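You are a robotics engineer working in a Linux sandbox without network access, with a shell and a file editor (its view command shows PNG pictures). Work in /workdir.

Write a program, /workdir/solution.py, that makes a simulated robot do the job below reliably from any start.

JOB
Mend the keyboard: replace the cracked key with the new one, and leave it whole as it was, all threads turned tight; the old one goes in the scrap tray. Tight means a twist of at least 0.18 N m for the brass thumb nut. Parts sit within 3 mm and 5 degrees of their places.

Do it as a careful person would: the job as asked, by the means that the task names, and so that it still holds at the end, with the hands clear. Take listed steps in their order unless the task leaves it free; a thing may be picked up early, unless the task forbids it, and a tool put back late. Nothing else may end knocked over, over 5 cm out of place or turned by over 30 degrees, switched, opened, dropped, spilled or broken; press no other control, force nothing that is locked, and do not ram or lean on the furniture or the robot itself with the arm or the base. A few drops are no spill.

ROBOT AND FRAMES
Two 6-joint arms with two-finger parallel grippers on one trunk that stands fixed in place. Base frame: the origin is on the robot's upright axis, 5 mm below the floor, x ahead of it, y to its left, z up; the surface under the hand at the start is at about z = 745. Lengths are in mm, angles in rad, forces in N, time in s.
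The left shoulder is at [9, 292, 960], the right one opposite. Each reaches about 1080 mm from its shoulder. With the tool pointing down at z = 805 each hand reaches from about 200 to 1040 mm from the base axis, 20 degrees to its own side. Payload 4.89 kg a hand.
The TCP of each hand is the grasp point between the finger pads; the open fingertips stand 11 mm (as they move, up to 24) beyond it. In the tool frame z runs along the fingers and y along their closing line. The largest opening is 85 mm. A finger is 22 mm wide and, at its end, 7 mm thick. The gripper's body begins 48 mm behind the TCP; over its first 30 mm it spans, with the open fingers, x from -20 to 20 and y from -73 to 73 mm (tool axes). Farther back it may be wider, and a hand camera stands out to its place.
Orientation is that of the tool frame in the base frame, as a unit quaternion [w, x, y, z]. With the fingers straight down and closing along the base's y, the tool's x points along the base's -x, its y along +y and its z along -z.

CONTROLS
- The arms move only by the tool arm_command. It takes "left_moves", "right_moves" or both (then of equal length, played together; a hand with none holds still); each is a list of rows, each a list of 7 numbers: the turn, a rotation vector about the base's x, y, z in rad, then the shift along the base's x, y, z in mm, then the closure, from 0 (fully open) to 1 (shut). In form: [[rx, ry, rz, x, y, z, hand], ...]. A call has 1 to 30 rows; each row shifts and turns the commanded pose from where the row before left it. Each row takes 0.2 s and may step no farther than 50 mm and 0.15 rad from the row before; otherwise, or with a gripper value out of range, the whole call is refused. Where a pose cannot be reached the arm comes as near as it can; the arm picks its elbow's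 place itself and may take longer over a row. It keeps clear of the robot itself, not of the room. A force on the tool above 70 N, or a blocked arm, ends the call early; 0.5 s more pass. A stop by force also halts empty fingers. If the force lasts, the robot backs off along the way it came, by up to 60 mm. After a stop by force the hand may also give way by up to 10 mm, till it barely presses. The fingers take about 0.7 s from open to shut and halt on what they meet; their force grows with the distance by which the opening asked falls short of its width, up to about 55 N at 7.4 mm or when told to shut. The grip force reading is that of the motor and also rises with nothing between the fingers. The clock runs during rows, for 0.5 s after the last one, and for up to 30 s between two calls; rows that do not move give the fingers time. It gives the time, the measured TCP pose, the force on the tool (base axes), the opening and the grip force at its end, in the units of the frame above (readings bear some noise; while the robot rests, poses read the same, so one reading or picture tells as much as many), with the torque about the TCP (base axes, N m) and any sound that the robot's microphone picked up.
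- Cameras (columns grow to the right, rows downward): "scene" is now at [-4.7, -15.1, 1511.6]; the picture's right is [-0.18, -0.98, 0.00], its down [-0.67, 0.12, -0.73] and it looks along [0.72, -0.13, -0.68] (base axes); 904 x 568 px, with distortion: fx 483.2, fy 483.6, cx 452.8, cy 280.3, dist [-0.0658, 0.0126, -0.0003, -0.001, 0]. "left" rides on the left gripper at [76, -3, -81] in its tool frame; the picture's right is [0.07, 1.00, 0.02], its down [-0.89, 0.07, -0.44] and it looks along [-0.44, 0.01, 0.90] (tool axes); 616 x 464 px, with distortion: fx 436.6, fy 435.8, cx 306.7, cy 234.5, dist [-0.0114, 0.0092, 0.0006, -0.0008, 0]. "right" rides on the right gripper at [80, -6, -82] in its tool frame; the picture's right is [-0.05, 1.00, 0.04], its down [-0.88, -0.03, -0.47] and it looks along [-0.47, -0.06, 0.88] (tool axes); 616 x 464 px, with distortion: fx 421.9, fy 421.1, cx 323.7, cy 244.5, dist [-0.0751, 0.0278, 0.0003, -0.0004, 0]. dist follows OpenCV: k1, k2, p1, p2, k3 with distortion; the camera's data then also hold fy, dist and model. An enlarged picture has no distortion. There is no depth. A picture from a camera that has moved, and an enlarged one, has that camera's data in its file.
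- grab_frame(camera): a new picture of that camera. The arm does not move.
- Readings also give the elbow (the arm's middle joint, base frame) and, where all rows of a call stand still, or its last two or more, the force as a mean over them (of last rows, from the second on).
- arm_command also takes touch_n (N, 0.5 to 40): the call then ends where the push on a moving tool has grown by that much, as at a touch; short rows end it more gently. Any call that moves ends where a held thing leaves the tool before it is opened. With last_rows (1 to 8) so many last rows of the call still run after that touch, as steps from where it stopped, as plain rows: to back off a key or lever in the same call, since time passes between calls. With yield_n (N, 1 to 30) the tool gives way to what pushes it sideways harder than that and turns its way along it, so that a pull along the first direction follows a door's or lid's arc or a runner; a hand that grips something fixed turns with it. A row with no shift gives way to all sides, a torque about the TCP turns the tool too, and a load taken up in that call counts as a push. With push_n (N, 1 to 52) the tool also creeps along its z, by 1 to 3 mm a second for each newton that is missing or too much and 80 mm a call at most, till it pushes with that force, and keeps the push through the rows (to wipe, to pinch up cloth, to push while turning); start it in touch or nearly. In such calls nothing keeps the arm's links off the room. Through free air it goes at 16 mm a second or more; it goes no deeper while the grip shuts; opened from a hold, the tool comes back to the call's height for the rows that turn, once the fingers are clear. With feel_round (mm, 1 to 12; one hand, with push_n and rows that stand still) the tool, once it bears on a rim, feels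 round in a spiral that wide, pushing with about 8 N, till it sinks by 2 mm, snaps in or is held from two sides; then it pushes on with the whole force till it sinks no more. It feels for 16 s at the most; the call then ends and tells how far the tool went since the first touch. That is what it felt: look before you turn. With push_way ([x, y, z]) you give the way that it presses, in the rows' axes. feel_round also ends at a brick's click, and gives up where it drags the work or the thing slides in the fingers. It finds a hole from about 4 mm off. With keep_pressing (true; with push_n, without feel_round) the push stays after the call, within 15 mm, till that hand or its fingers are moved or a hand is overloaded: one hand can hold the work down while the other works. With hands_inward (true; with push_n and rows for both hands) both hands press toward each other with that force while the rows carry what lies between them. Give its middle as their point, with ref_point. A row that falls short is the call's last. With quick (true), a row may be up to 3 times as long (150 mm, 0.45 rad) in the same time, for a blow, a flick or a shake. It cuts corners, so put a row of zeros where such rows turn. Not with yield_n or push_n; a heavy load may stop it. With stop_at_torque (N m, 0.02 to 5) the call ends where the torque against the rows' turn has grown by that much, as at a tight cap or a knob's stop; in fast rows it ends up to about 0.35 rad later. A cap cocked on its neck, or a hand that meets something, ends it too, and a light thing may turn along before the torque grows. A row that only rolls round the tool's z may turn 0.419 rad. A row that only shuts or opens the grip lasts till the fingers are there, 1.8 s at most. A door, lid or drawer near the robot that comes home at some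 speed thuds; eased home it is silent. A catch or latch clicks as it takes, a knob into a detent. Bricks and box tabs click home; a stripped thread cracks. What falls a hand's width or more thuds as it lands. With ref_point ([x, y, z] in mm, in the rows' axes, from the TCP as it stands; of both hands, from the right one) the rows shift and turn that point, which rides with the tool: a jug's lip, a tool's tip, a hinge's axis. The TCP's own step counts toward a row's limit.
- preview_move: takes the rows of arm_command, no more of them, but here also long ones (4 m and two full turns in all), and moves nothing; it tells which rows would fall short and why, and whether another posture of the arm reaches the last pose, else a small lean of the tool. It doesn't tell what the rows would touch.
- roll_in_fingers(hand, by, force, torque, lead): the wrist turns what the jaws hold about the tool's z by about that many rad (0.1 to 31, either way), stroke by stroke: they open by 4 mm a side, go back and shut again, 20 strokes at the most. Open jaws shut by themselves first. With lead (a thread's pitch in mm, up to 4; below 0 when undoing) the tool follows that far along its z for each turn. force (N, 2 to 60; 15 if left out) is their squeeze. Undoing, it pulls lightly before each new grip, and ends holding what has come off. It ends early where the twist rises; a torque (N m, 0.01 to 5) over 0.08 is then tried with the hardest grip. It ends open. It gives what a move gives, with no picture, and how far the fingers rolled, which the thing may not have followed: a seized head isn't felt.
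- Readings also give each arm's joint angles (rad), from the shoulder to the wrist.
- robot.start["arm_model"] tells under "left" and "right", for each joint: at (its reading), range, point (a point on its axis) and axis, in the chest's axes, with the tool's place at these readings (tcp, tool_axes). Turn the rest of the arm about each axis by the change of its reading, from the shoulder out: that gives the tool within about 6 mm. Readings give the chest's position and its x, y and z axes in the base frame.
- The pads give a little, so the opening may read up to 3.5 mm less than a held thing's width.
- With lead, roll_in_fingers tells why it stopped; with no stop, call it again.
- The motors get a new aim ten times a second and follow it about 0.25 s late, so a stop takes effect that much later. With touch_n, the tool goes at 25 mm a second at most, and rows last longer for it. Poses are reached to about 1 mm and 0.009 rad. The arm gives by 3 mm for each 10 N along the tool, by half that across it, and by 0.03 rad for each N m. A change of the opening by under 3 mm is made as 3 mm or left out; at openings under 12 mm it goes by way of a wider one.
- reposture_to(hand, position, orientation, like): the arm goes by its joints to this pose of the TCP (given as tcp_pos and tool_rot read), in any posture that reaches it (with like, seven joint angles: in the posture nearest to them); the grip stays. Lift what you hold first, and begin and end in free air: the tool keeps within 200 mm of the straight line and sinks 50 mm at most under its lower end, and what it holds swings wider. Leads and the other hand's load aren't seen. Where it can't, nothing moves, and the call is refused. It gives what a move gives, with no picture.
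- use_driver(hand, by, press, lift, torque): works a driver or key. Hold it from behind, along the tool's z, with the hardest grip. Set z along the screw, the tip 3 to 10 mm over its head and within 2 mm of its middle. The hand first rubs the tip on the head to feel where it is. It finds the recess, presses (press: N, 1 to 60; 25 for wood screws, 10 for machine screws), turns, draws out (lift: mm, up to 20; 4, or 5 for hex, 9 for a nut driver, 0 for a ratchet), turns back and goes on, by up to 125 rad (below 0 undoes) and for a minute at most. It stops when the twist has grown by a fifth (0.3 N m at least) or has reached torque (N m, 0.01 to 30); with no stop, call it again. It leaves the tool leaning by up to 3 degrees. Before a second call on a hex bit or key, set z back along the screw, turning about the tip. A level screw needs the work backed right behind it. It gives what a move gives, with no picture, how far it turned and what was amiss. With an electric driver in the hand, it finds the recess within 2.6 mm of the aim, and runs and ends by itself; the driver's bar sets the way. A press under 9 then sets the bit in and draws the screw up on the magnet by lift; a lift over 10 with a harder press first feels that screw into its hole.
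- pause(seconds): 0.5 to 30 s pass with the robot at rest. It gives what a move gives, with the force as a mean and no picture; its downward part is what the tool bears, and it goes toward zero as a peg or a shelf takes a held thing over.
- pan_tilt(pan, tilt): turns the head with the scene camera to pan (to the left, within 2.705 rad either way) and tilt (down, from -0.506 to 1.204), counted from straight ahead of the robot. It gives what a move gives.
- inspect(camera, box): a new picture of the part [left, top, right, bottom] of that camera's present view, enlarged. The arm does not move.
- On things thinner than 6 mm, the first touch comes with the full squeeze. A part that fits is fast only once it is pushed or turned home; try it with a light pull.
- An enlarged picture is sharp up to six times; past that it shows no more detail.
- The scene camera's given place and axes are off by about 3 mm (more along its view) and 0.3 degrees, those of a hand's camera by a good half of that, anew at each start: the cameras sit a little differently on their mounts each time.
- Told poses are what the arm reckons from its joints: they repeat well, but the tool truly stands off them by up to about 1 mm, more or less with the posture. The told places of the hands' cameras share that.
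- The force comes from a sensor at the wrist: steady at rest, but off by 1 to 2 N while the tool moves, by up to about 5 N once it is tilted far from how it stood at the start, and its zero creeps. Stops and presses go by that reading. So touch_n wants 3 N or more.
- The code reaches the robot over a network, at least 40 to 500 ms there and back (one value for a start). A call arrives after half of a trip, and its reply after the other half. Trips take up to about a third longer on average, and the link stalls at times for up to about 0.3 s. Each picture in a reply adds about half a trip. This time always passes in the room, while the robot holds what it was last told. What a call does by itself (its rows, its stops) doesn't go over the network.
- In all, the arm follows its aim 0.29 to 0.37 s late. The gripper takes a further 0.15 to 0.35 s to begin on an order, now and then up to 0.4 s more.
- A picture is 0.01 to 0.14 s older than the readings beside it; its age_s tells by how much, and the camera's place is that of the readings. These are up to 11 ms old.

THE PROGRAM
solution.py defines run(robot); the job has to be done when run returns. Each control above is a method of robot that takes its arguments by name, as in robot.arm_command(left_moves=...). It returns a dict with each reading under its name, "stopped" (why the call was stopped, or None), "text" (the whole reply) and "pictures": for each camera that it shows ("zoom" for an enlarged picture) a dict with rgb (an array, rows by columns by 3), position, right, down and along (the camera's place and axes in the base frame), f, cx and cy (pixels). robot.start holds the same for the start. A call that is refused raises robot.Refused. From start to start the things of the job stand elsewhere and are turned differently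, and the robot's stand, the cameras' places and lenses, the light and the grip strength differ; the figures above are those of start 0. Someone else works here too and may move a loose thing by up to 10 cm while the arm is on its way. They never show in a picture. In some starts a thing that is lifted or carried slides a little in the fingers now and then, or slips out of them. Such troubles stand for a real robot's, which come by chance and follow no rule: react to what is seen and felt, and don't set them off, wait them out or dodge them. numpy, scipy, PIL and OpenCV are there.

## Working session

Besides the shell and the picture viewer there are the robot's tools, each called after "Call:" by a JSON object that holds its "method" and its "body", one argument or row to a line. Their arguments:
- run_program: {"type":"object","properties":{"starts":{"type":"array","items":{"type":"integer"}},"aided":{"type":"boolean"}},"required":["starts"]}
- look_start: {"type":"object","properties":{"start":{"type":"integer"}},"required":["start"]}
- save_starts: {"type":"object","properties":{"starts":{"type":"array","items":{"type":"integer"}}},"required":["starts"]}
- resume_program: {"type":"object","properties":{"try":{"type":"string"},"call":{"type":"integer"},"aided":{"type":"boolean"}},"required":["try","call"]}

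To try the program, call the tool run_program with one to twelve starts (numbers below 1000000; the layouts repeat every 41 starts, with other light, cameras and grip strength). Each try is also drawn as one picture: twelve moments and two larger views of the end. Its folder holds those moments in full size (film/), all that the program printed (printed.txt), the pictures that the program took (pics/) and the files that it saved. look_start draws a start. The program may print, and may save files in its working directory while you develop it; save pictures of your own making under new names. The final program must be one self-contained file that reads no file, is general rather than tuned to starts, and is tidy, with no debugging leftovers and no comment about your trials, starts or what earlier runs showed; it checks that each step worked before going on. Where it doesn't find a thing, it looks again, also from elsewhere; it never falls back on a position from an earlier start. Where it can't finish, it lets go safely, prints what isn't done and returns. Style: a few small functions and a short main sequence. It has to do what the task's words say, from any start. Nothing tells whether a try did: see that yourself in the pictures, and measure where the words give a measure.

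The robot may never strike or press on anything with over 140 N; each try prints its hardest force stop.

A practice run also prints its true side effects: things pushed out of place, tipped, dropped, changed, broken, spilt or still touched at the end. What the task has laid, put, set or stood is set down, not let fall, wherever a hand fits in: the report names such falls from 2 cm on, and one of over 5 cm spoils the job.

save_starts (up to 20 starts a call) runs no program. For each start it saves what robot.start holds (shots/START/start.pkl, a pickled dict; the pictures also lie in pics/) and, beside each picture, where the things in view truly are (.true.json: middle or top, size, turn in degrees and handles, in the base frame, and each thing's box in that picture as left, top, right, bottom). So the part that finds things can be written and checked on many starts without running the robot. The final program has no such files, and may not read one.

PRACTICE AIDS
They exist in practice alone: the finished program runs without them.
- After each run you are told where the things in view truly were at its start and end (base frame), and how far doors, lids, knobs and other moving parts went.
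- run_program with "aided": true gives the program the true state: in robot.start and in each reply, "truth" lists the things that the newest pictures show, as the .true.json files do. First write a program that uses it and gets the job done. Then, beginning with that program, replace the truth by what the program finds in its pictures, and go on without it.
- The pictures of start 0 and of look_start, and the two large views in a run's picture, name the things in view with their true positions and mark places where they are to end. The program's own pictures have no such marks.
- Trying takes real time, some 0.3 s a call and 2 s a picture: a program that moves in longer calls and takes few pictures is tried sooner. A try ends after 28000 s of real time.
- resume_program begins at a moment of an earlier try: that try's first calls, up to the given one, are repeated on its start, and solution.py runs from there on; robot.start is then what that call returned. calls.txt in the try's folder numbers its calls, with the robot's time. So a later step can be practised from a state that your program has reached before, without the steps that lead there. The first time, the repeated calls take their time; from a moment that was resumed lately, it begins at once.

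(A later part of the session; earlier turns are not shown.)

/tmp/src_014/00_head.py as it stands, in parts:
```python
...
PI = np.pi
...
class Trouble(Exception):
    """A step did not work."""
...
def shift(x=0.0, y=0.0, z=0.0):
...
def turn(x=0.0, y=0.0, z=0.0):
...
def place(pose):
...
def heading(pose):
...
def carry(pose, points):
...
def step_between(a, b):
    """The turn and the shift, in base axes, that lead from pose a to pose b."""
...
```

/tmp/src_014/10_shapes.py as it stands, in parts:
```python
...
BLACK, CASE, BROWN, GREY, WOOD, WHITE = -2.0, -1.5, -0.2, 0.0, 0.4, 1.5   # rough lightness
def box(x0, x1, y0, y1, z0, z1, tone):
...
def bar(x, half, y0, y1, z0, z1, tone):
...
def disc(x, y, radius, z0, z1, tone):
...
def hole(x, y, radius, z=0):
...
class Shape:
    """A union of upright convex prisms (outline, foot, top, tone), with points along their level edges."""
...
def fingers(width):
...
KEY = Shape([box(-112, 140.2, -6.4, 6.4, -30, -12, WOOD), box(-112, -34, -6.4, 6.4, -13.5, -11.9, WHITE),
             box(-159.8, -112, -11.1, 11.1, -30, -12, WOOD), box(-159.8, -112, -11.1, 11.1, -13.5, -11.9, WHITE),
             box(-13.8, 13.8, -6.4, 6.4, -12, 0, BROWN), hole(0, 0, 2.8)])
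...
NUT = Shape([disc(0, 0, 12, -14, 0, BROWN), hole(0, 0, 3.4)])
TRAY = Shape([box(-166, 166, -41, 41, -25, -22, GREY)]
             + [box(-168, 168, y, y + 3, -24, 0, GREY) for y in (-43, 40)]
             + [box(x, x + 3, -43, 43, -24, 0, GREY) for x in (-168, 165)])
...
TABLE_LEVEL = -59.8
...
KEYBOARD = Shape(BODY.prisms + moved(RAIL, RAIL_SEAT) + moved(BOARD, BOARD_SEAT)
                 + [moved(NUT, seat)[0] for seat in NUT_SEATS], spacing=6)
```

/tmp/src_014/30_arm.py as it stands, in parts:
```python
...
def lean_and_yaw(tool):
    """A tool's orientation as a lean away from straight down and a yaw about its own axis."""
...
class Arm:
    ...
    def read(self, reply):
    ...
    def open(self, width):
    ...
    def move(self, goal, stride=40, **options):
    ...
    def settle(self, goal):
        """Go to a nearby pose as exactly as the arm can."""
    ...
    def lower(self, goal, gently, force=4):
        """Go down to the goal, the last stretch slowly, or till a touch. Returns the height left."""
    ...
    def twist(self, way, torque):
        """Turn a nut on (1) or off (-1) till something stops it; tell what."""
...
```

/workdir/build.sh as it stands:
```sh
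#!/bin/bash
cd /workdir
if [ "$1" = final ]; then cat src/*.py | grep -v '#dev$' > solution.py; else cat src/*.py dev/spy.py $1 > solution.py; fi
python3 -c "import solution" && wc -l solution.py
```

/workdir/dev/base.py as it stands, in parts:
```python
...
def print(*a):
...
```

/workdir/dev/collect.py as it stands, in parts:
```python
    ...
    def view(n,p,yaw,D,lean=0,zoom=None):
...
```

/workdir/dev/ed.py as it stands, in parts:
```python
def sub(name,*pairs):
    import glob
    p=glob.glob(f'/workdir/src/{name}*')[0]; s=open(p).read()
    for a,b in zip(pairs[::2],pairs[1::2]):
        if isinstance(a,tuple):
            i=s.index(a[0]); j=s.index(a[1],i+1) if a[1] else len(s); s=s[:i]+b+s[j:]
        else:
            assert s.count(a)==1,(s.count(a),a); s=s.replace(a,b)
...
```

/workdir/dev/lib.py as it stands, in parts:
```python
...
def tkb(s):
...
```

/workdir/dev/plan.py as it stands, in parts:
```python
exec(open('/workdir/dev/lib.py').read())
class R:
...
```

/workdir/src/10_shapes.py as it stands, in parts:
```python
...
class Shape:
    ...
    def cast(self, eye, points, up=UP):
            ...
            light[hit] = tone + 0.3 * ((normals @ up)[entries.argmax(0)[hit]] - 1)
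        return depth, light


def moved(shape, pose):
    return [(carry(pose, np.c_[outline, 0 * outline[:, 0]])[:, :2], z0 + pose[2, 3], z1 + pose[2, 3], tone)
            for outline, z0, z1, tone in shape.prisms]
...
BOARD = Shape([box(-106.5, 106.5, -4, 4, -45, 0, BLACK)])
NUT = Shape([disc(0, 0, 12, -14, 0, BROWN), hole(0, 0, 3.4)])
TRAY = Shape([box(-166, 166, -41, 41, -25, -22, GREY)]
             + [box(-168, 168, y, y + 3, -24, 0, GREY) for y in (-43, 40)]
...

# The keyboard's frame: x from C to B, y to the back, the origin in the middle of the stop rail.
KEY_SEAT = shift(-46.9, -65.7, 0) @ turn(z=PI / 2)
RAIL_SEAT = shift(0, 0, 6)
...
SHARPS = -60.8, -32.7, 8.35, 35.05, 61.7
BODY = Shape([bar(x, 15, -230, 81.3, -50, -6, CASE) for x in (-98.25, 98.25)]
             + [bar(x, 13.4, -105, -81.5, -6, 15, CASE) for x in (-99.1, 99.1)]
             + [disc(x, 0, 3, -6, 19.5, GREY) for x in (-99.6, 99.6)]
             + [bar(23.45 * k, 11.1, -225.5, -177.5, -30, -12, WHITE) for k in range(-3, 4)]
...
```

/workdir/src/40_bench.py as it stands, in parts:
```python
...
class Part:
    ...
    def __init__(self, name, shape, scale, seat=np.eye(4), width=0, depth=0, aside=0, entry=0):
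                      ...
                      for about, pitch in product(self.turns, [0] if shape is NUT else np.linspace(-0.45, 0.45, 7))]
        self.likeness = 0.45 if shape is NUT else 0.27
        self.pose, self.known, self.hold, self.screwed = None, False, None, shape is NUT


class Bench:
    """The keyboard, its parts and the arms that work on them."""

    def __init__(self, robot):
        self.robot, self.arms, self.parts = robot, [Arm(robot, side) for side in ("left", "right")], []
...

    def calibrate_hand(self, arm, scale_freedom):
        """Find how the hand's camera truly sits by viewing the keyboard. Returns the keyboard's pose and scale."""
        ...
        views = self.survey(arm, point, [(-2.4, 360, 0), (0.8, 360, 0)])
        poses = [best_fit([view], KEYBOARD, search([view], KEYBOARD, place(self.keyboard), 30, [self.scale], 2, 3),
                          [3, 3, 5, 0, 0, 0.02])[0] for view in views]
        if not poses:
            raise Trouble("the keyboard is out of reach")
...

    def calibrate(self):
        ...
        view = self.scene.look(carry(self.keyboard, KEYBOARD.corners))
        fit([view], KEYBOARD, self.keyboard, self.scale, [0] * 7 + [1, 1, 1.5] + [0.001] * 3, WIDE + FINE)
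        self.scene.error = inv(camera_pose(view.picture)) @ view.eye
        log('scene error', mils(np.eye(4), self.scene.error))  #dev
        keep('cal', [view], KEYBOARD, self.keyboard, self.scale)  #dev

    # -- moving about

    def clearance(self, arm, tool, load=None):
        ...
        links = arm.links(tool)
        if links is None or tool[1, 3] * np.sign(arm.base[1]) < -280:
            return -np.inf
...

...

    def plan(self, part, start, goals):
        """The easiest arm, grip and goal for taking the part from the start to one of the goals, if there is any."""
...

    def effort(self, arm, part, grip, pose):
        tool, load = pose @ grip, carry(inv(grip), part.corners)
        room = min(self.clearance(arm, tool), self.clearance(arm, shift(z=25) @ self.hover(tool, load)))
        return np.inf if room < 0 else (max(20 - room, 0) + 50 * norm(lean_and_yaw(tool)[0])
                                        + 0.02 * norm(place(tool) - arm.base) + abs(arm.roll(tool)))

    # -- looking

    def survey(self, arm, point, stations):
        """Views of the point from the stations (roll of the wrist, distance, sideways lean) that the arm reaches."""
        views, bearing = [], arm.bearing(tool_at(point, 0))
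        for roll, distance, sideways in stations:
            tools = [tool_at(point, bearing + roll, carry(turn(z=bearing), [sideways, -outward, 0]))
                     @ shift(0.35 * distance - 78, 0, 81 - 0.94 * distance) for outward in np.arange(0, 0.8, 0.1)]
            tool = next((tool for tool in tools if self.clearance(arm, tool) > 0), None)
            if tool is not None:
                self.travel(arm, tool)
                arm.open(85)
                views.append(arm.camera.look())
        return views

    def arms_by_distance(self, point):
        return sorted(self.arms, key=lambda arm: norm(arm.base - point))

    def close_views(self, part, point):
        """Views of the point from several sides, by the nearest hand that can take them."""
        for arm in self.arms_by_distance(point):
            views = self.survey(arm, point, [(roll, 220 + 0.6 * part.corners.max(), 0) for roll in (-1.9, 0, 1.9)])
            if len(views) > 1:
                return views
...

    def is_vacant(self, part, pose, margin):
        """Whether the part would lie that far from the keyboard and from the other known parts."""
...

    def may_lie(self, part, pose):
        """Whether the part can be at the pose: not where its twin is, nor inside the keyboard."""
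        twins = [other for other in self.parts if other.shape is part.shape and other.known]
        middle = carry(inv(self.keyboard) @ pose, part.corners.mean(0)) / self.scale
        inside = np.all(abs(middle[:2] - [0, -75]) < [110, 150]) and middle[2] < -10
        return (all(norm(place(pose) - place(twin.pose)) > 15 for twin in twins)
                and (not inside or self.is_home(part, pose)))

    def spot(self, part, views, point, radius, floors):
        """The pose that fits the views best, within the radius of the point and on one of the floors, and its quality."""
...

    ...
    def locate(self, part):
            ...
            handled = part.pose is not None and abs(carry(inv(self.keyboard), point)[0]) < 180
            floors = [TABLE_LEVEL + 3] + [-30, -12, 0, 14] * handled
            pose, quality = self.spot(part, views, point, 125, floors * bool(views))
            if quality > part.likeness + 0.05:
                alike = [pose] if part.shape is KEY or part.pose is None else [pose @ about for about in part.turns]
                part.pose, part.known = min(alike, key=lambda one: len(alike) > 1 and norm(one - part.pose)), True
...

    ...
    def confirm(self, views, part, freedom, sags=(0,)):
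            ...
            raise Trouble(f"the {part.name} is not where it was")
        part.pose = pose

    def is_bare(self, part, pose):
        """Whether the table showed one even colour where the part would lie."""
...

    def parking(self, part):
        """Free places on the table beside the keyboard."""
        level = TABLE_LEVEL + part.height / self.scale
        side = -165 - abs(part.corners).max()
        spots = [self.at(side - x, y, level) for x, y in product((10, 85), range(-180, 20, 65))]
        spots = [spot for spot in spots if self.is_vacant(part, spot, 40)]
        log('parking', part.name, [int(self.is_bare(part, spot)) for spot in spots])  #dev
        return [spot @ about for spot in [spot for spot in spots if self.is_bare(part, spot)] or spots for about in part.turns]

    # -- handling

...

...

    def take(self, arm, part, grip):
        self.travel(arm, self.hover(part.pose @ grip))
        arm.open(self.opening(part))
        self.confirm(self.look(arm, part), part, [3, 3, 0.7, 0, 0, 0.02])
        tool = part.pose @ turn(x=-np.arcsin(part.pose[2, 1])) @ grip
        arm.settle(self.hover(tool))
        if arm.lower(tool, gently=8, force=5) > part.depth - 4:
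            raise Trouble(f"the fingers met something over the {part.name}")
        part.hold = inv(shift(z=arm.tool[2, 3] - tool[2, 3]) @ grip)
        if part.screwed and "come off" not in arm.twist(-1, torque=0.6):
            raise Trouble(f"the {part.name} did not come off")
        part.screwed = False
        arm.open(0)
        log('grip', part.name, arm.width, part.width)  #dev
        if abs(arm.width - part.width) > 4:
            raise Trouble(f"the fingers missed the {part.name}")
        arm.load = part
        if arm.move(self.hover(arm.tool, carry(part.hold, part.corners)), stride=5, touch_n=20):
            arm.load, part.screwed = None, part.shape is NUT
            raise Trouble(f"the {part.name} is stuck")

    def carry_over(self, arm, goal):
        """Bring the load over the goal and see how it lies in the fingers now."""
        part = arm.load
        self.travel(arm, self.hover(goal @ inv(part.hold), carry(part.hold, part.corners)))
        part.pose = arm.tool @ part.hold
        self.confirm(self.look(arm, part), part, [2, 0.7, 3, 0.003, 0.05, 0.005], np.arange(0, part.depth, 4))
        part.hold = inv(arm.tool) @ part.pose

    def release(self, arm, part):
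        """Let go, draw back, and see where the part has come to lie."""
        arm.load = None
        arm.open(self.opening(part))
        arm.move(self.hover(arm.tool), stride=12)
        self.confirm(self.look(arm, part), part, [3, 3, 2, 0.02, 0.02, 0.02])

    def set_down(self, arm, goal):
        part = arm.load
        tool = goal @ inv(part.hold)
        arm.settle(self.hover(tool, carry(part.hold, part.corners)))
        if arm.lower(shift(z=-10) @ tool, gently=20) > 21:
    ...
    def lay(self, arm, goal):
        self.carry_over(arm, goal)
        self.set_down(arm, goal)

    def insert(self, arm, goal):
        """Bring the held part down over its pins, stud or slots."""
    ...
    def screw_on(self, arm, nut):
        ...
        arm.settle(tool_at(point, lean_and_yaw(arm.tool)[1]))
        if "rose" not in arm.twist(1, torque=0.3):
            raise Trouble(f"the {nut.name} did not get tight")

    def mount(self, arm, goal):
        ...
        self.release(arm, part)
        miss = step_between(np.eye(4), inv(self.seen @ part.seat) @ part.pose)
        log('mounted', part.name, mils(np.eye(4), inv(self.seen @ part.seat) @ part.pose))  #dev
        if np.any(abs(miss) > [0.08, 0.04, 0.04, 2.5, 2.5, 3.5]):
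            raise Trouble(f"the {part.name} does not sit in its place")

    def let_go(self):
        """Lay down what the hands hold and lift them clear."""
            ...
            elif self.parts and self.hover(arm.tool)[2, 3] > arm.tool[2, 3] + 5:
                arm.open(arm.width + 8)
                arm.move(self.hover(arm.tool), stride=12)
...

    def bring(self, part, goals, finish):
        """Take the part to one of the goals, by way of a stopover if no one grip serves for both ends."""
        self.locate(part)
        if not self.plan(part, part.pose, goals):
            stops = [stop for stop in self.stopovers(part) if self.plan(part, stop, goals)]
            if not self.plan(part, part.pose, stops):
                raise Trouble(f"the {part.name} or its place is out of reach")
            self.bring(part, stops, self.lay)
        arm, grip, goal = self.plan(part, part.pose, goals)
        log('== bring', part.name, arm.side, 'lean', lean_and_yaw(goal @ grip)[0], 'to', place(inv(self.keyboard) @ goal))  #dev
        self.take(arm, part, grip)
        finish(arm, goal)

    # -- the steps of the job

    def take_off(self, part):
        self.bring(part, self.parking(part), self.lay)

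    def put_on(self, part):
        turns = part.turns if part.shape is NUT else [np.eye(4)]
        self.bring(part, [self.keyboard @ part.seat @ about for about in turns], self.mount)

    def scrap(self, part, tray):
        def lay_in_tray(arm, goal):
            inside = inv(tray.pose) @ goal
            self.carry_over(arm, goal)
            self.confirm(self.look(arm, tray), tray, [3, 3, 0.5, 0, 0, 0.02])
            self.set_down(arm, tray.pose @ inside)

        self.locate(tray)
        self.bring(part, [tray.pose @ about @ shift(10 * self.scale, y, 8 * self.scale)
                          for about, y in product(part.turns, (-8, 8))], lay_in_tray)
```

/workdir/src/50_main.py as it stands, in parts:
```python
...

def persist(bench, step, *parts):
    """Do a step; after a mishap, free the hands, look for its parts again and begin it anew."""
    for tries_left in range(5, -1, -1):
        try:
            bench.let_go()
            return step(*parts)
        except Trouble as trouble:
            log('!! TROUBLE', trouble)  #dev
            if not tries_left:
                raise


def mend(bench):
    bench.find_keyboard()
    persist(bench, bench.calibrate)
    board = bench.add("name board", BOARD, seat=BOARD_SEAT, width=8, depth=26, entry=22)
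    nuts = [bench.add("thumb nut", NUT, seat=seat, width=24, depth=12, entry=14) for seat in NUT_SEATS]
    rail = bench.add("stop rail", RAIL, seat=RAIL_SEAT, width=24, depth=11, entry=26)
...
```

```bash
cd /workdir && cat runs/015*/log.txt | grep -E ' confirm | spotted .* 3 ' | python3 -c "
import sys,re,collections
D=collections.defaultdict(list)
for l in sys.stdin:
    m=re.search(r'confirm (.*?) (\d\.\d+) moved',l)
    if m: D['c '+m[1]].append(float(m[2]))
    m=re.search(r'spotted (.*?) 3 .*?\] \S+ (\d\.\d+)',l)
    if m: D['s '+m[1]].append(float(m[2]))
for k in D: print(k,len(D[k]),[round(x,2) for x in sorted(D[k])[:12]])"
cat > /tmp/e1.py <<'E'
exec(open('/workdir/dev/ed.py').read())
sub('10','''        return depth, light
''','''        return depth, light

    def touches(self, points, margin):
        return any(np.all(points @ normals.T < offsets + margin, axis=1).any() for normals, offsets, _ in self.solids)
''',
'''BODY = Shape([bar(x, 15, -230, 81.3, -50, -6, CASE) for x in (-98.25, 98.25)]
             + [bar(x, 13.4, -105, -81.5, -6, 15, CASE) for x in (-99.1, 99.1)]
             + [disc''','''CHEEKS = Shape([bar(x, 15, -230, 81.3, -50, -6, CASE) for x in (-98.25, 98.25)]
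               + [bar(x, 13.4, -105, -81.5, -6, 15, CASE) for x in (-99.1, 99.1)])
BODY = Shape(CHEEKS.prisms
             + [disc''')
sub('40',
'''        fit([view], KEYBOARD, self.keyboard, self.scale, [0] * 7 + [1, 1, 1.5] + [0.001] * 3, WIDE + FINE)
''','''        view.eye = shift(*place(self.keyboard) - place(self.keyboard_in(view))) @ view.eye
        fit([view], KEYBOARD, self.keyboard, self.scale, [0] * 7 + [1, 1, 1.5] + [0.001] * 3)
''',
('        poses = [best_fit([view], KEYBOARD','        if not poses'),'''        poses = [self.keyboard_in(view) for view in views]
''',
'''    def calibrate_hand(''','''    def keyboard_in(self, view):
        """Where the keyboard seems to be in one view."""
        guesses = search([view], KEYBOARD, place(self.keyboard), 30, [self.scale], 2, 3)
        return best_fit([view], KEYBOARD, guesses, [3, 3, 5, 0, 0, 0.02])[0]

    def calibrate_hand(''',
' or tool[1, 3] * np.sign(arm.base[1]) < -280:',':',
('    def plan(','    # -- looking'),
'''    def effort(self, arm, part, grip, pose):
        """How awkward it is for the arm to hold the part at the pose; infinite if it can't."""
        tool, load = pose @ grip, carry(inv(grip), part.corners)
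        room = min(self.clearance(arm, tool), self.clearance(arm, shift(z=25) @ self.hover(tool, load)))
        jaws = carry(inv(self.keyboard) @ tool, fingers(round(part.width + 12)).points) / self.scale
        if room < -10 or CHEEKS.touches(jaws, 3):
            return np.inf
        return (max(20 - room, 0) + max(-20 * room, 0) + 50 * norm(lean_and_yaw(tool)[0])
                + 0.02 * norm(place(tool) - arm.base) + abs(arm.roll(tool)))

    def stance(self, arm, part, grip):
        """The part's pose once it is gripped: upright, but a key close to the keyboard tipped away from it."""
        tips = (0, -0.2, 0.2, -0.4, 0.4) if part.shape is KEY and not self.is_home(part, part.pose) else (0,)
        middle, roll = shift(z=-part.depth / 2), np.arcsin(part.pose[2, 1])
        poses = [part.pose @ middle @ turn(x=tip - roll) @ inv(middle) for tip in tips]
        return next((pose for pose in poses if self.effort(arm, part, grip, pose) < np.inf), poses[0])

    def plan(self, part, goals, start=None):
        """The easiest arm, grip and goal for taking the part to one of the goals, if there is any."""
        ways = [(np.inf, None)]
        for arm, grip in product(self.arms, part.grips):
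            pose = self.stance(arm, part, grip) if start is None else start
            first = self.effort(arm, part, grip, pose)
            if first < np.inf:
                ways += [(first + self.effort(arm, part, grip, goal) + 3 * abs(arm.roll(pose @ grip) - arm.roll(goal @ grip)),
                          (arm, grip, goal)) for goal in goals]
        return min(ways, key=lambda way: way[0])[1]

''',
('    def is_vacant','    def spot'),
'''    def may_lie(self, part, pose):
        """Whether the part can be at the pose: not where its twin is, nor inside the keyboard."""
        twins = [other for other in self.parts if other.shape is part.shape and other.known]
        middle = carry(inv(self.keyboard) @ pose, part.corners.mean(0)) / self.scale
        inside = np.all(abs(middle[:2] - [0, -75]) < [110, 150]) and middle[2] < -10
        return all(part.gap(pose, twin.pose, twin.corners) > 0 for twin in twins) and (not inside or self.is_home(part, pose))

''',
'''part.screwed = None, False, None, shape is NUT
'''.replace('part.','self.'),'''self.screwed = None, False, None, shape is NUT

    def gap(self, pose, frame, corners):
        """Seen from above, how far the part's middle line would be from the box with these corners in that frame."""
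        points = carry(inv(frame) @ pose, np.linspace(self.corners[0], self.corners[-1], 15) * [1, 0, 0])
        return np.maximum(corners[0] - points, points - corners[-1])[:, :2].max(1).min()
''',
'0.45 if shape is NUT else 0.27','0.4 if shape is NUT else 0.3',
'''            floors = [TABLE_LEVEL + 3] + [-30, -12, 0, 14] * handled
            pose, quality = self.spot(part, views, point, 125, floors * bool(views))
            if quality > part.likeness + 0.05:
''','''            floors = [TABLE_LEVEL + 3, -30, -12, 0, 14] if handled else [TABLE_LEVEL + 3]
            pose, quality = self.spot(part, views, point, 125, floors) if views else (None, 0)
            if quality > part.likeness + 0.07:
''',
('    def parking','    # -- handling'),
'''    def parking(self, part):
        """Free places on the table beside the keyboard; the nearest are kept for the nuts."""
        columns = (-180, -210) if part.shape is NUT else np.arange(-240, -340, -45) - abs(part.shape.corners).max()
        spots = [self.at(x, y, TABLE_LEVEL) @ shift(z=part.height) for x, y in product(columns, range(-175, 25, 28))]
        others = [other for other in self.parts if other is not part and other.known]
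        spots = [spot for spot in spots if all(part.gap(spot, other.pose, other.corners) > 36 for other in others)]
        return [spot @ about for spot in [spot for spot in spots if self.is_bare(part, spot)] or spots for about in part.turns]

''',
('    def take(','    def insert'),
'''    def take(self, arm, part, grip):
        """Grip the part, unscrew it if need be, and lift it."""
        self.travel(arm, self.hover(self.stance(arm, part, grip) @ grip))
        arm.open(self.opening(part))
        self.confirm(self.look(arm, part), part, [3, 3, 0.7, 0, 0, 0.02], (0, -5) if part.screwed else (0,))
        tool = self.stance(arm, part, grip) @ grip
        arm.settle(self.hover(tool))
        if arm.lower(tool, gently=8, force=5) > part.depth - 4:
            part.known = False
            raise Trouble(f"the fingers met something over the {part.name}")
        part.hold = inv(shift(z=arm.tool[2, 3] - tool[2, 3]) @ grip)
        if part.screwed:
            arm.twist(-1, torque=0.6)
        arm.open(0)
        log('grip', part.name, arm.width, part.width)  #dev
        if abs(arm.width - part.width) > 4:
            part.known = False
            raise Trouble(f"the fingers missed the {part.name}")
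        arm.load, part.screwed = part, False
        if arm.move(self.hover(arm.tool, carry(part.hold, part.corners)), stride=5, touch_n=15):
            arm.load, part.screwed = None, part.shape is NUT
            raise Trouble(f"the {part.name} is stuck")

    def carry_over(self, arm, goal):
        part = arm.load
        self.travel(arm, self.hover(goal @ inv(part.hold), carry(part.hold, part.corners)))
        part.pose = arm.tool @ part.hold

    def release(self, arm, part):
        """Let go, draw back, and see where the part has come to lie."""
        arm.load = None
        arm.open(self.opening(part))
        arm.move(self.hover(arm.tool), stride=12)
        self.confirm(self.look(arm, part), part, [3, 3, 2, 0.02, 0.02, 0.02])

    def lay(self, arm, goal):
        part = arm.load
        self.carry_over(arm, goal)
        if arm.lower(shift(z=-10) @ goal @ inv(part.hold), gently=25) > 28:
            raise Trouble(f"something is in the way of the {part.name}")
        part.pose = goal
        self.release(arm, part)

''',
'''            self.carry_over(arm, goal)
            tool = self.seen''','''            self.carry_over(arm, goal)
            self.confirm(self.look(arm, part), part, [2, 0.7, 3, 0.003, 0.05, 0.005], np.arange(0, part.depth, 4))
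            part.hold = inv(arm.tool) @ part.pose
            tool = self.seen''',
'''        if "rose" not in arm.twist(1, torque=0.3):
            raise Trouble(f"the {nut.name} did not get tight")
''','''        nut.tight = "rose" in arm.twist(1, torque=0.3)
''',
('        miss = step_between(np.eye(4), inv(self.seen','    def let_go'),
'''        log('mounted', part.name, mils(np.eye(4), inv(self.seen @ part.seat) @ part.pose))  #dev

''',
('    def bring',None),
'''    def bring(self, part, goals, finish):
        """Take the part to one of the goals, by way of a stopover if no one grip serves for both ends."""
        way = self.plan(part, goals)
        if not way:
            way, finish = self.plan(part, [stop for stop in self.stopovers(part) if self.plan(part, goals, stop)]), self.lay
        if not way:
            raise Trouble(f"the {part.name} or its place is out of reach")
        arm, grip, goal = way
        log('== bring', part.name, arm.side, 'lean', lean_and_yaw(goal @ grip)[0], 'to', place(inv(self.keyboard) @ goal))  #dev
        self.take(arm, part, grip)
        finish(arm, goal)

    # -- the steps of the job: each tells whether it is done, and works towards that if it isn't

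    def take_off(self, part):
        done = part.gap(part.pose, self.keyboard, self.scale * BODY.corners) > 0
        return done or self.bring(part, self.parking(part), self.lay)

    def put_on(self, part):
        miss = step_between(np.eye(4), inv(self.seen @ part.seat) @ part.pose)
        done = np.all(abs(miss) < [0.08, 0.04, PI if part.shape is NUT else 0.04, 2.5, 2.5, 3.5]) and part.tight
        turns = part.turns if part.shape is NUT else [np.eye(4)]
        return done or self.bring(part, [self.keyboard @ part.seat @ about for about in turns], self.mount)

    def scrap(self, part, tray):
        def lay_in_tray(arm, goal):
            inside = inv(tray.pose) @ goal
            self.carry_over(arm, goal)
            self.confirm(self.look(arm, tray), tray, [3, 3, 0.5, 0, 0, 0.02])
            self.lay(arm, tray.pose @ inside)
            self.confirm(self.look(arm, tray), tray, [3, 3, 0.5, 0, 0, 0.02])

        self.locate(tray)
        corners = carry(inv(tray.pose) @ part.pose, part.corners)
        done = np.all(abs(corners[:, :2]) < tray.corners[-1, :2]) and corners[:, 2].mean() < 0
        return done or self.bring(part, [tray.pose @ about @ shift(10 * self.scale, y, 8 * self.scale)
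                                         for about, y in product(part.turns, (-8, 8))], lay_in_tray)


''',
'''        self.pose, self.known, self.hold, self.screwed = None, False, None, shape is NUT
''','''        self.pose, self.known, self.hold = None, False, None
        self.screwed, self.tight = shape is NUT, shape is not NUT
''',
'''        part.pose = pose

    def is_bare''','''        part.pose, part.known = pose, True

    def is_bare''',
'''        if part.screwed:
            arm.twist(-1''','''        if part.screwed:
            part.tight = False
            arm.twist(-1''',
'''                arm.open(arm.width + 8)''','''                arm.open(arm.width + 5 * (arm.closure == 1))''')
sub('50',('def persist','def mend'),'''def persist(bench, step, *parts):
    """Work at a step till it is done; after a mishap, free the hands and look for its parts again."""
    reason = "it does not stay in its place"
    for _ in range(8):
        try:
            bench.let_go()
            for part in parts:
                bench.locate(part)
            if step(*parts):
                return
        except Trouble as trouble:
            log('!! TROUBLE', trouble)  #dev
            reason = trouble
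    raise Trouble(reason)


''')
sub('40','''        self.locate(tray)
''','','''        keep('cal', [view], KEYBOARD, self.keyboard, self.scale)  #dev
''','''        keep('cal', [view], KEYBOARD, self.keyboard, self.scale)  #dev
        return True
''')
E
python3 /tmp/e1.py && ./build.sh && python3 -c "
import pickle,json; t=pickle.load(open('dev/trays.pkl','rb')); print(type(t), t[0])
print([x for x in json.load(open('shots/1/pics/000_scene.true.json')) if 'new' in str(x)][:1])" 2>&1 | cut -c1-600; ls shots/1/pics
```

```text
c name board 28 [0.06, 0.07, 0.08, 0.09, 0.09, 0.1, 0.38, 0.47, 0.5, 0.53, 0.55, 0.55]
c thumb nut 41 [0.1, 0.12, 0.47, 0.48, 0.48, 0.49, 0.49, 0.5, 0.51, 0.51, 0.52, 0.54]
c stop rail 12 [0.48, 0.5, 0.52, 0.57, 0.61, 0.68, 0.69, 0.7, 0.74, 0.79, 0.8, 0.84]
s scrap tray 3 [0.37, 0.49, 0.54]
c cracked key 15 [0.47, 0.48, 0.49, 0.5, 0.54, 0.56, 0.58, 0.64, 0.65, 0.65, 0.65, 0.65]
c scrap tray 3 [0.29, 0.39, 0.43]
s new key 5 [0.15, 0.29, 0.34, 0.62, 0.62]
c new key 10 [0.25, 0.46, 0.6, 0.6, 0.61, 0.61, 0.61, 0.61, 0.66, 0.73]
982 solution.py
<class 'dict'> [array([[ 9.95285366e-01,  9.69898974e-02,  0.00000000e+00,
         8.71412243e+02],
       [-9.69898974e-02,  9.95285366e-01,  0.00000000e+00,
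         6.59349746e+01],
       [ 0.00000000e+00,  0.00000000e+00,  1.00000000e+00,
         7.71121878e+02],
       [ 0.00000000e+00,  0.00000000e+00,  0.00000000e+00,
         1.00000000e+00]]), array([[-9.94165570e-01, -1.07864816e-01,  0.00000000e+00,
         8.05951651e+02],
       [ 1.07864816e-01, -9.94165570e-01,  0.00000000e+00,
        -1.18112983e+02],
       [ 0.00000000e+00,  0.00000000e+00,  1.00000000e+00,
         7.82762014e+02],
       [ 0.00000000e+00,  0.00000000e+00,  0.00000000e+00,
         1.00000000e+00]])]
[]
000_left.json
000_left.png
000_left.true.json
000_right.json
000_right.png
000_right.true.json
000_scene.json
000_scene.png
000_scene.true.json
```

```bash
cd /workdir && cat > /tmp/t.py <<'E'
exec(open('/workdir/dev/lib.py').read())
C=[];ims=[];N=[]
for run in ['015_start7','015_start9','015_start16','014_start5']:
    for f in fits(run):
        if f['name']=='TRAY' and len(f['raw'])>1 and f['tag']!='conf':
            vs=views(f); C+=[(v,f['pose'],f['sc']) for v in vs]
            s=int(run.split('start')[1]); T,S=tkb(s); print(run,place(inv(T)@f['pose'])/S)
            ims.append(draw(vs[0],[(TRAY,f['pose'],f['sc'])]))
edge_report(TRAY,C)
for s in 0,2,3,4,7,9,16:
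    for f in fits(f'015_start{s}'):
        if f['name']=='NUT' and f['tag']=='conf':
            ts=[t for t in f['truth'] if 'nut' in t['name']]; c=place(f['pose'])-[0,0,7*f['sc']]
            if ts and min(norm(c-t['centre']) for t in ts)<2.5: N+=[(v,f['pose'],f['sc']) for v in views(f)]
edge_report(NUT,N)
grid(ims[:3],3)
E
python3 /tmp/t.py
```

```text
015_start7 [320.78 -61.73 -32.64]
015_start9 [322.09 -54.43 -31.6 ]
015_start16 [330.22 -74.07 -34.57]
014_start5 [336.77 -50.03 -33.87]
1 y0=-42.8 z-25.2 q0.7 | y0=-42.6 z-0.7 q0.4 | x1=167.1 z0.2 q0.2 | y1=-39.0 z3.3 q0.3 | x0=-167.7 z-2.0 q0.2
2 y0=41.5 z-3.5 q0.2 | x1=167.5 z0.8 q0.4 | y1=43.0 z-23.5 q0.5 | y1=43.0 z0.2 q0.7 | x0=-168.4 z-0.8 q0.4
3 y0=-42.5 z0.3 q0.1 | x1=-165.6 z-1.5 q0.4 | y1=44.2 z-1.1 q0.3 | x0=-168.1 z0.2 q0.3
4 y0=-42.5 z0.2 q0.1 | x1=170.3 z-3.4 q0.5 | y1=42.9 z1.3 q0.2 | x0=165.0 z-0.2 q0.5
0 r11.74 c(0.13,-0.10) z-14.4 q0.2 | r12.18 c(0.04,0.00) z0.0 q0.4
1 r3.23 c(0.03,0.04) z-0.3 q0.6 | r3.27 c(-0.02,0.07) z-0.1 q0.5
```

View /tmp/a.png

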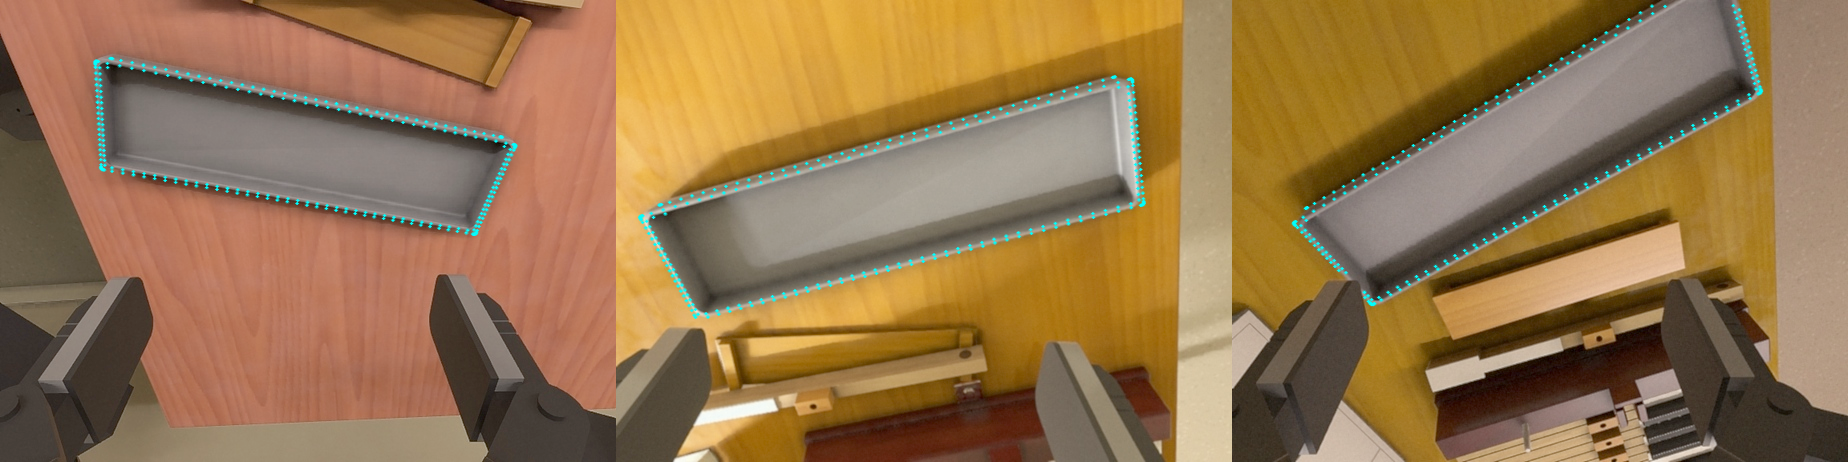

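```bash
cd /workdir && python3 - <<'E'
exec(open('/workdir/dev/ed.py').read())
sub('10',('TRAY = Shape','\n# The keyboard'),'TRAY = Shape([box(-168, 168, -43, 43, -25, 0, GREY)])\n','disc(0, 0, 12, -14, 0, BROWN), hole(0, 0, 3.4)','disc(0, 0, 12.1, -14, 0, BROWN), hole(0, 0, 3.3)')
E
cat > /tmp/t.py <<'E'
exec(open('/workdir/dev/lib.py').read())
for run in ['015_start7','015_start9','015_start16','014_start5']:
    print(run,[(f['tag'],len(f['raw']),'%.2f'%fit(views(f),TRAY,f['pose'],f['sc'],[3,3,2,0,0,.02])[2]) for f in fits(run) if f['name']=='TRAY'])
E
python3 /tmp/t.py
cat > dev/dry.py <<'E'
exec(open('/workdir/dev/plan.py').read())
TR=pickle.load(open('/workdir/dev/trays.pkl','rb'))
seed=int(sys.argv[1]); rng=np.random.default_rng(seed)
def dry(s,amp):
    T,S=tkb(s); D=shift(*amp*rng.uniform(-1,1,3)*[25,60,8])@T@turn(z=amp*rng.uniform(-.1,.1)); k=1+amp*(rng.uniform(.94,1.09)/S-1)
    b=bench(s,D,S*k); b.seen=b.keyboard; out=[]
    o=s if not amp else int(rng.integers(20)); To,So=tkb(o)
    def rel(P): Q=inv(To)@P; Q[:3,3]*=b.scale/So; return D@Q
    def locate(p):
        if not p.known: p.pose,p.known=rel(TR[o][p.shape is KEY]),True
    def take(arm,part,grip):
        arm.load=part; part.hold=inv(grip); st=b.stance(arm,part,grip)
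        out.append('%s%s%d%s'%(part.name[0:3],arm.side[0].upper(),b.clearance(arm,st@grip),'~'*int(abs(st[2,1])>.1)))
    def lay(arm,goal):
        p=arm.load; p.pose=goal; p.tight=True; arm.load=None; out[-1]+='/%d'%b.clearance(arm,goal@inv(p.hold))
    b.locate,b.take,b.lay,b.mount=locate,take,lay,lay
    b.find_keyboard=b.calibrate=b.let_go=b.carry_over=b.confirm=b.look=lambda *a:True
    try: mend(b); r=''
    except Trouble as t: r=str(t)
    if r or any('-' in x for x in out) or (not amp and heading(T)>0): print(s,o,place(D).round(),'%.2f'%heading(D),' '.join(out),r,flush=True)
for s in range(20):
    if seed==0 or heading(tkb(s)[0])>0 or s%3==seed%3: dry(s,seed>0)
E
export OMP_NUM_THREADS=1; time (python3 dev/dry.py 0 > /tmp/d0.txt 2>&1 & (python3 dev/dry.py 1; python3 dev/dry.py 2) > /tmp/d1.txt 2>&1; wait); cat /tmp/d0.txt; echo; cat /tmp/d1.txt
```

```text
015_start7 [('spot', 1, '0.60'), ('spot', 1, '0.25'), ('spot', 3, '0.46'), ('conf', 2, '0.42')]
015_start9 [('spot', 1, '0.66'), ('spot', 1, '0.35'), ('spot', 3, '0.54'), ('conf', 2, '0.45')]
015_start16 [('spot', 1, '0.56'), ('spot', 1, '0.49'), ('spot', 3, '0.73'), ('conf', 2, '0.56')]
014_start5 [('spot', 1, '0.56'), ('loc', 2, '0.76'), ('conf', 2, '0.46')]
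0 0 [ 754. -271.  807.] 1.42 namR47/38 thuR62/28 thuR67/44 stoR64/35 craR50/-4 newR52/50 stoR35/64 thuR28/62 thuR44/67 namR38/47 
1 1 [ 771. -222.  804.] 1.78 namR49/9 thuR42/18 thuR50/5 stoR30/0 craR39/20 newL87~/40 newR34/43 stoR0/30 thuR18/42 thuR5/50 namR9/49 
3 3 [ 705. -130.  806.] 1.69 namR49/37 thuR56/27 thuR69/42 stoR67/32 craR49/12 newR48/51 stoR32/67 thuR27/56 thuR42/69 namR37/49 
4 4 [ 771. -155.  799.] 1.78 namR39/19 thuR43/16 thuR57/10 stoR42/14 craR34/-3 newR-9~/27 stoR14/42 thuR16/43 thuR10/57 namR19/39 
9 9 [ 720. -154.  805.] 1.40 namR41/52 thuR70/46 thuR65/28 stoR73/34 craL-7/40 newR43/57 stoR34/73 thuR46/70 thuR28/65 namR52/41 
15 15 [718.   5. 798.] 1.72 namR31/51 thuR68/20 thuR59/30 stoR50/47 craL30/49 newL49/24 stoR47/50 thuR20/68 thuR30/59 namR51/31 
16 16 [ 789. -140.  801.] 1.42 namR23/56 thuR69/35 thuR55/43 stoR65/57 craR61/58 craL27/58 newL21~/35 newR63/55 stoR57/65 thuR35/69 thuR43/55 namR56/23 
17 17 [ 772. -294.  796.] 1.70 namR61/13 thuR43/21 thuR50/19 stoR34/4 craR43/28 newR30/45 stoR4/34 thuR21/43 thuR19/50 namR13/61 
18 18 [ 782. -178.  797.] 1.32 namR43/58 thuR68/20 thuR61/55 stoR76/40 craR54/64 craL15/34 newR18~/48 stoR40/76 thuR20/68 thuR55/61 namR58/43 
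19 19 [ 795. -120.  800.] 1.61 namR27/33 thuR55/24 thuR47/22 stoR43/28 craR44/50 craL34/49 newR16/26 stoR28/43 thuR24/55 thuR22/47 namR33/27 

1 8 [ 787. -233.  805.] 1.68 namR38/33 thuR46/16 thuR60/9 stoR42/6 craR36/-2 newR24~/49 stoR6/42 thuR16/46 thuR9/60 namR33/38 
4 2 [ 766. -191.  795.] 1.83 namR52/11 thuR43/17 thuR51/5 stoR39/-3 craR40/22 newR32/26 newR26/44 stoR-3/39 thuR17/43 thuR5/51 namR11/52 
1 14 [ 755. -275.  801.] 1.81 namR44/3 thuR47/20 thuR49/2 stoR35/-6 craR47/37 newR38/31 newR31/44 stoR-6/35 thuR20/47 thuR2/49 namR3/44 
4 11 [ 791. -122.  796.] 1.86 namR28/15 thuR37/1 thuR49/-2 the stop rail or its place is out of reach
real	0m54.619s
user	1m31.085s
sys	0m0.131s
```

```bash
cd /workdir && python3 - <<'E'
exec(open('/workdir/dev/ed.py').read())
sub('40','''        """The easiest arm, grip and goal for taking the part to one of the goals, if there is any."""''',
'''        """The least effort of taking the part to one of the goals, and the arm, grip and goal for it."""''',
'''        return min(ways, key=lambda way: way[0])[1]
''','''        return min(ways, key=lambda way: way[0])
''',
'room < -10','room < -20',
'np.arange(-240, -340, -45)','np.arange(-240, -400, -50)',
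('''        way = self.plan(part, goals)
''','''        if not way:
            raise'''),'''        ways = [(*self.plan(part, goals), finish)]
        for stop in self.stopovers(part) if ways[0][0] > 120 else []:
            effort, way = self.plan(part, [stop])
            ways.append((effort + self.plan(part, goals, stop)[0], way, self.lay))
        _, way, finish = min(ways, key=lambda way: way[0])
''')
E
./build.sh; export OMP_NUM_THREADS=1; time (python3 dev/dry.py 0 > /tmp/d0.txt 2>&1 & (python3 dev/dry.py 1; python3 dev/dry.py 2) > /tmp/d1.txt 2>&1; wait); grep -E '[RL/]-' /tmp/d0.txt; echo; cat /tmp/d1.txt
```

```text
982 solution.py

4 2 [ 766. -191.  795.] 1.83 namR52/19 thuR43/17 thuR51/5 stoR34/-1 craR40/22 newR32/26 newR26/44 stoR-1/34 thuR17/43 thuR5/51 namR19/52 
1 14 [ 755. -275.  801.] 1.81 namR44/5 thuR47/20 thuR49/2 stoR35/-6 craR47/37 newR38/31 newR31/44 stoR-6/35 thuR20/47 thuR2/49 namR5/44 
4 11 [ 791. -122.  796.] 1.86 namR28/16 thuR37/1 thuR49/-2 stoR32/-10 craR29/39 craL57/100 newL73/51 newR36/31 stoR-10/32 thuR1/37 thuR-2/49 namR16/28 
real	1m28.564s
user	2m23.541s
sys	0m0.167s
```

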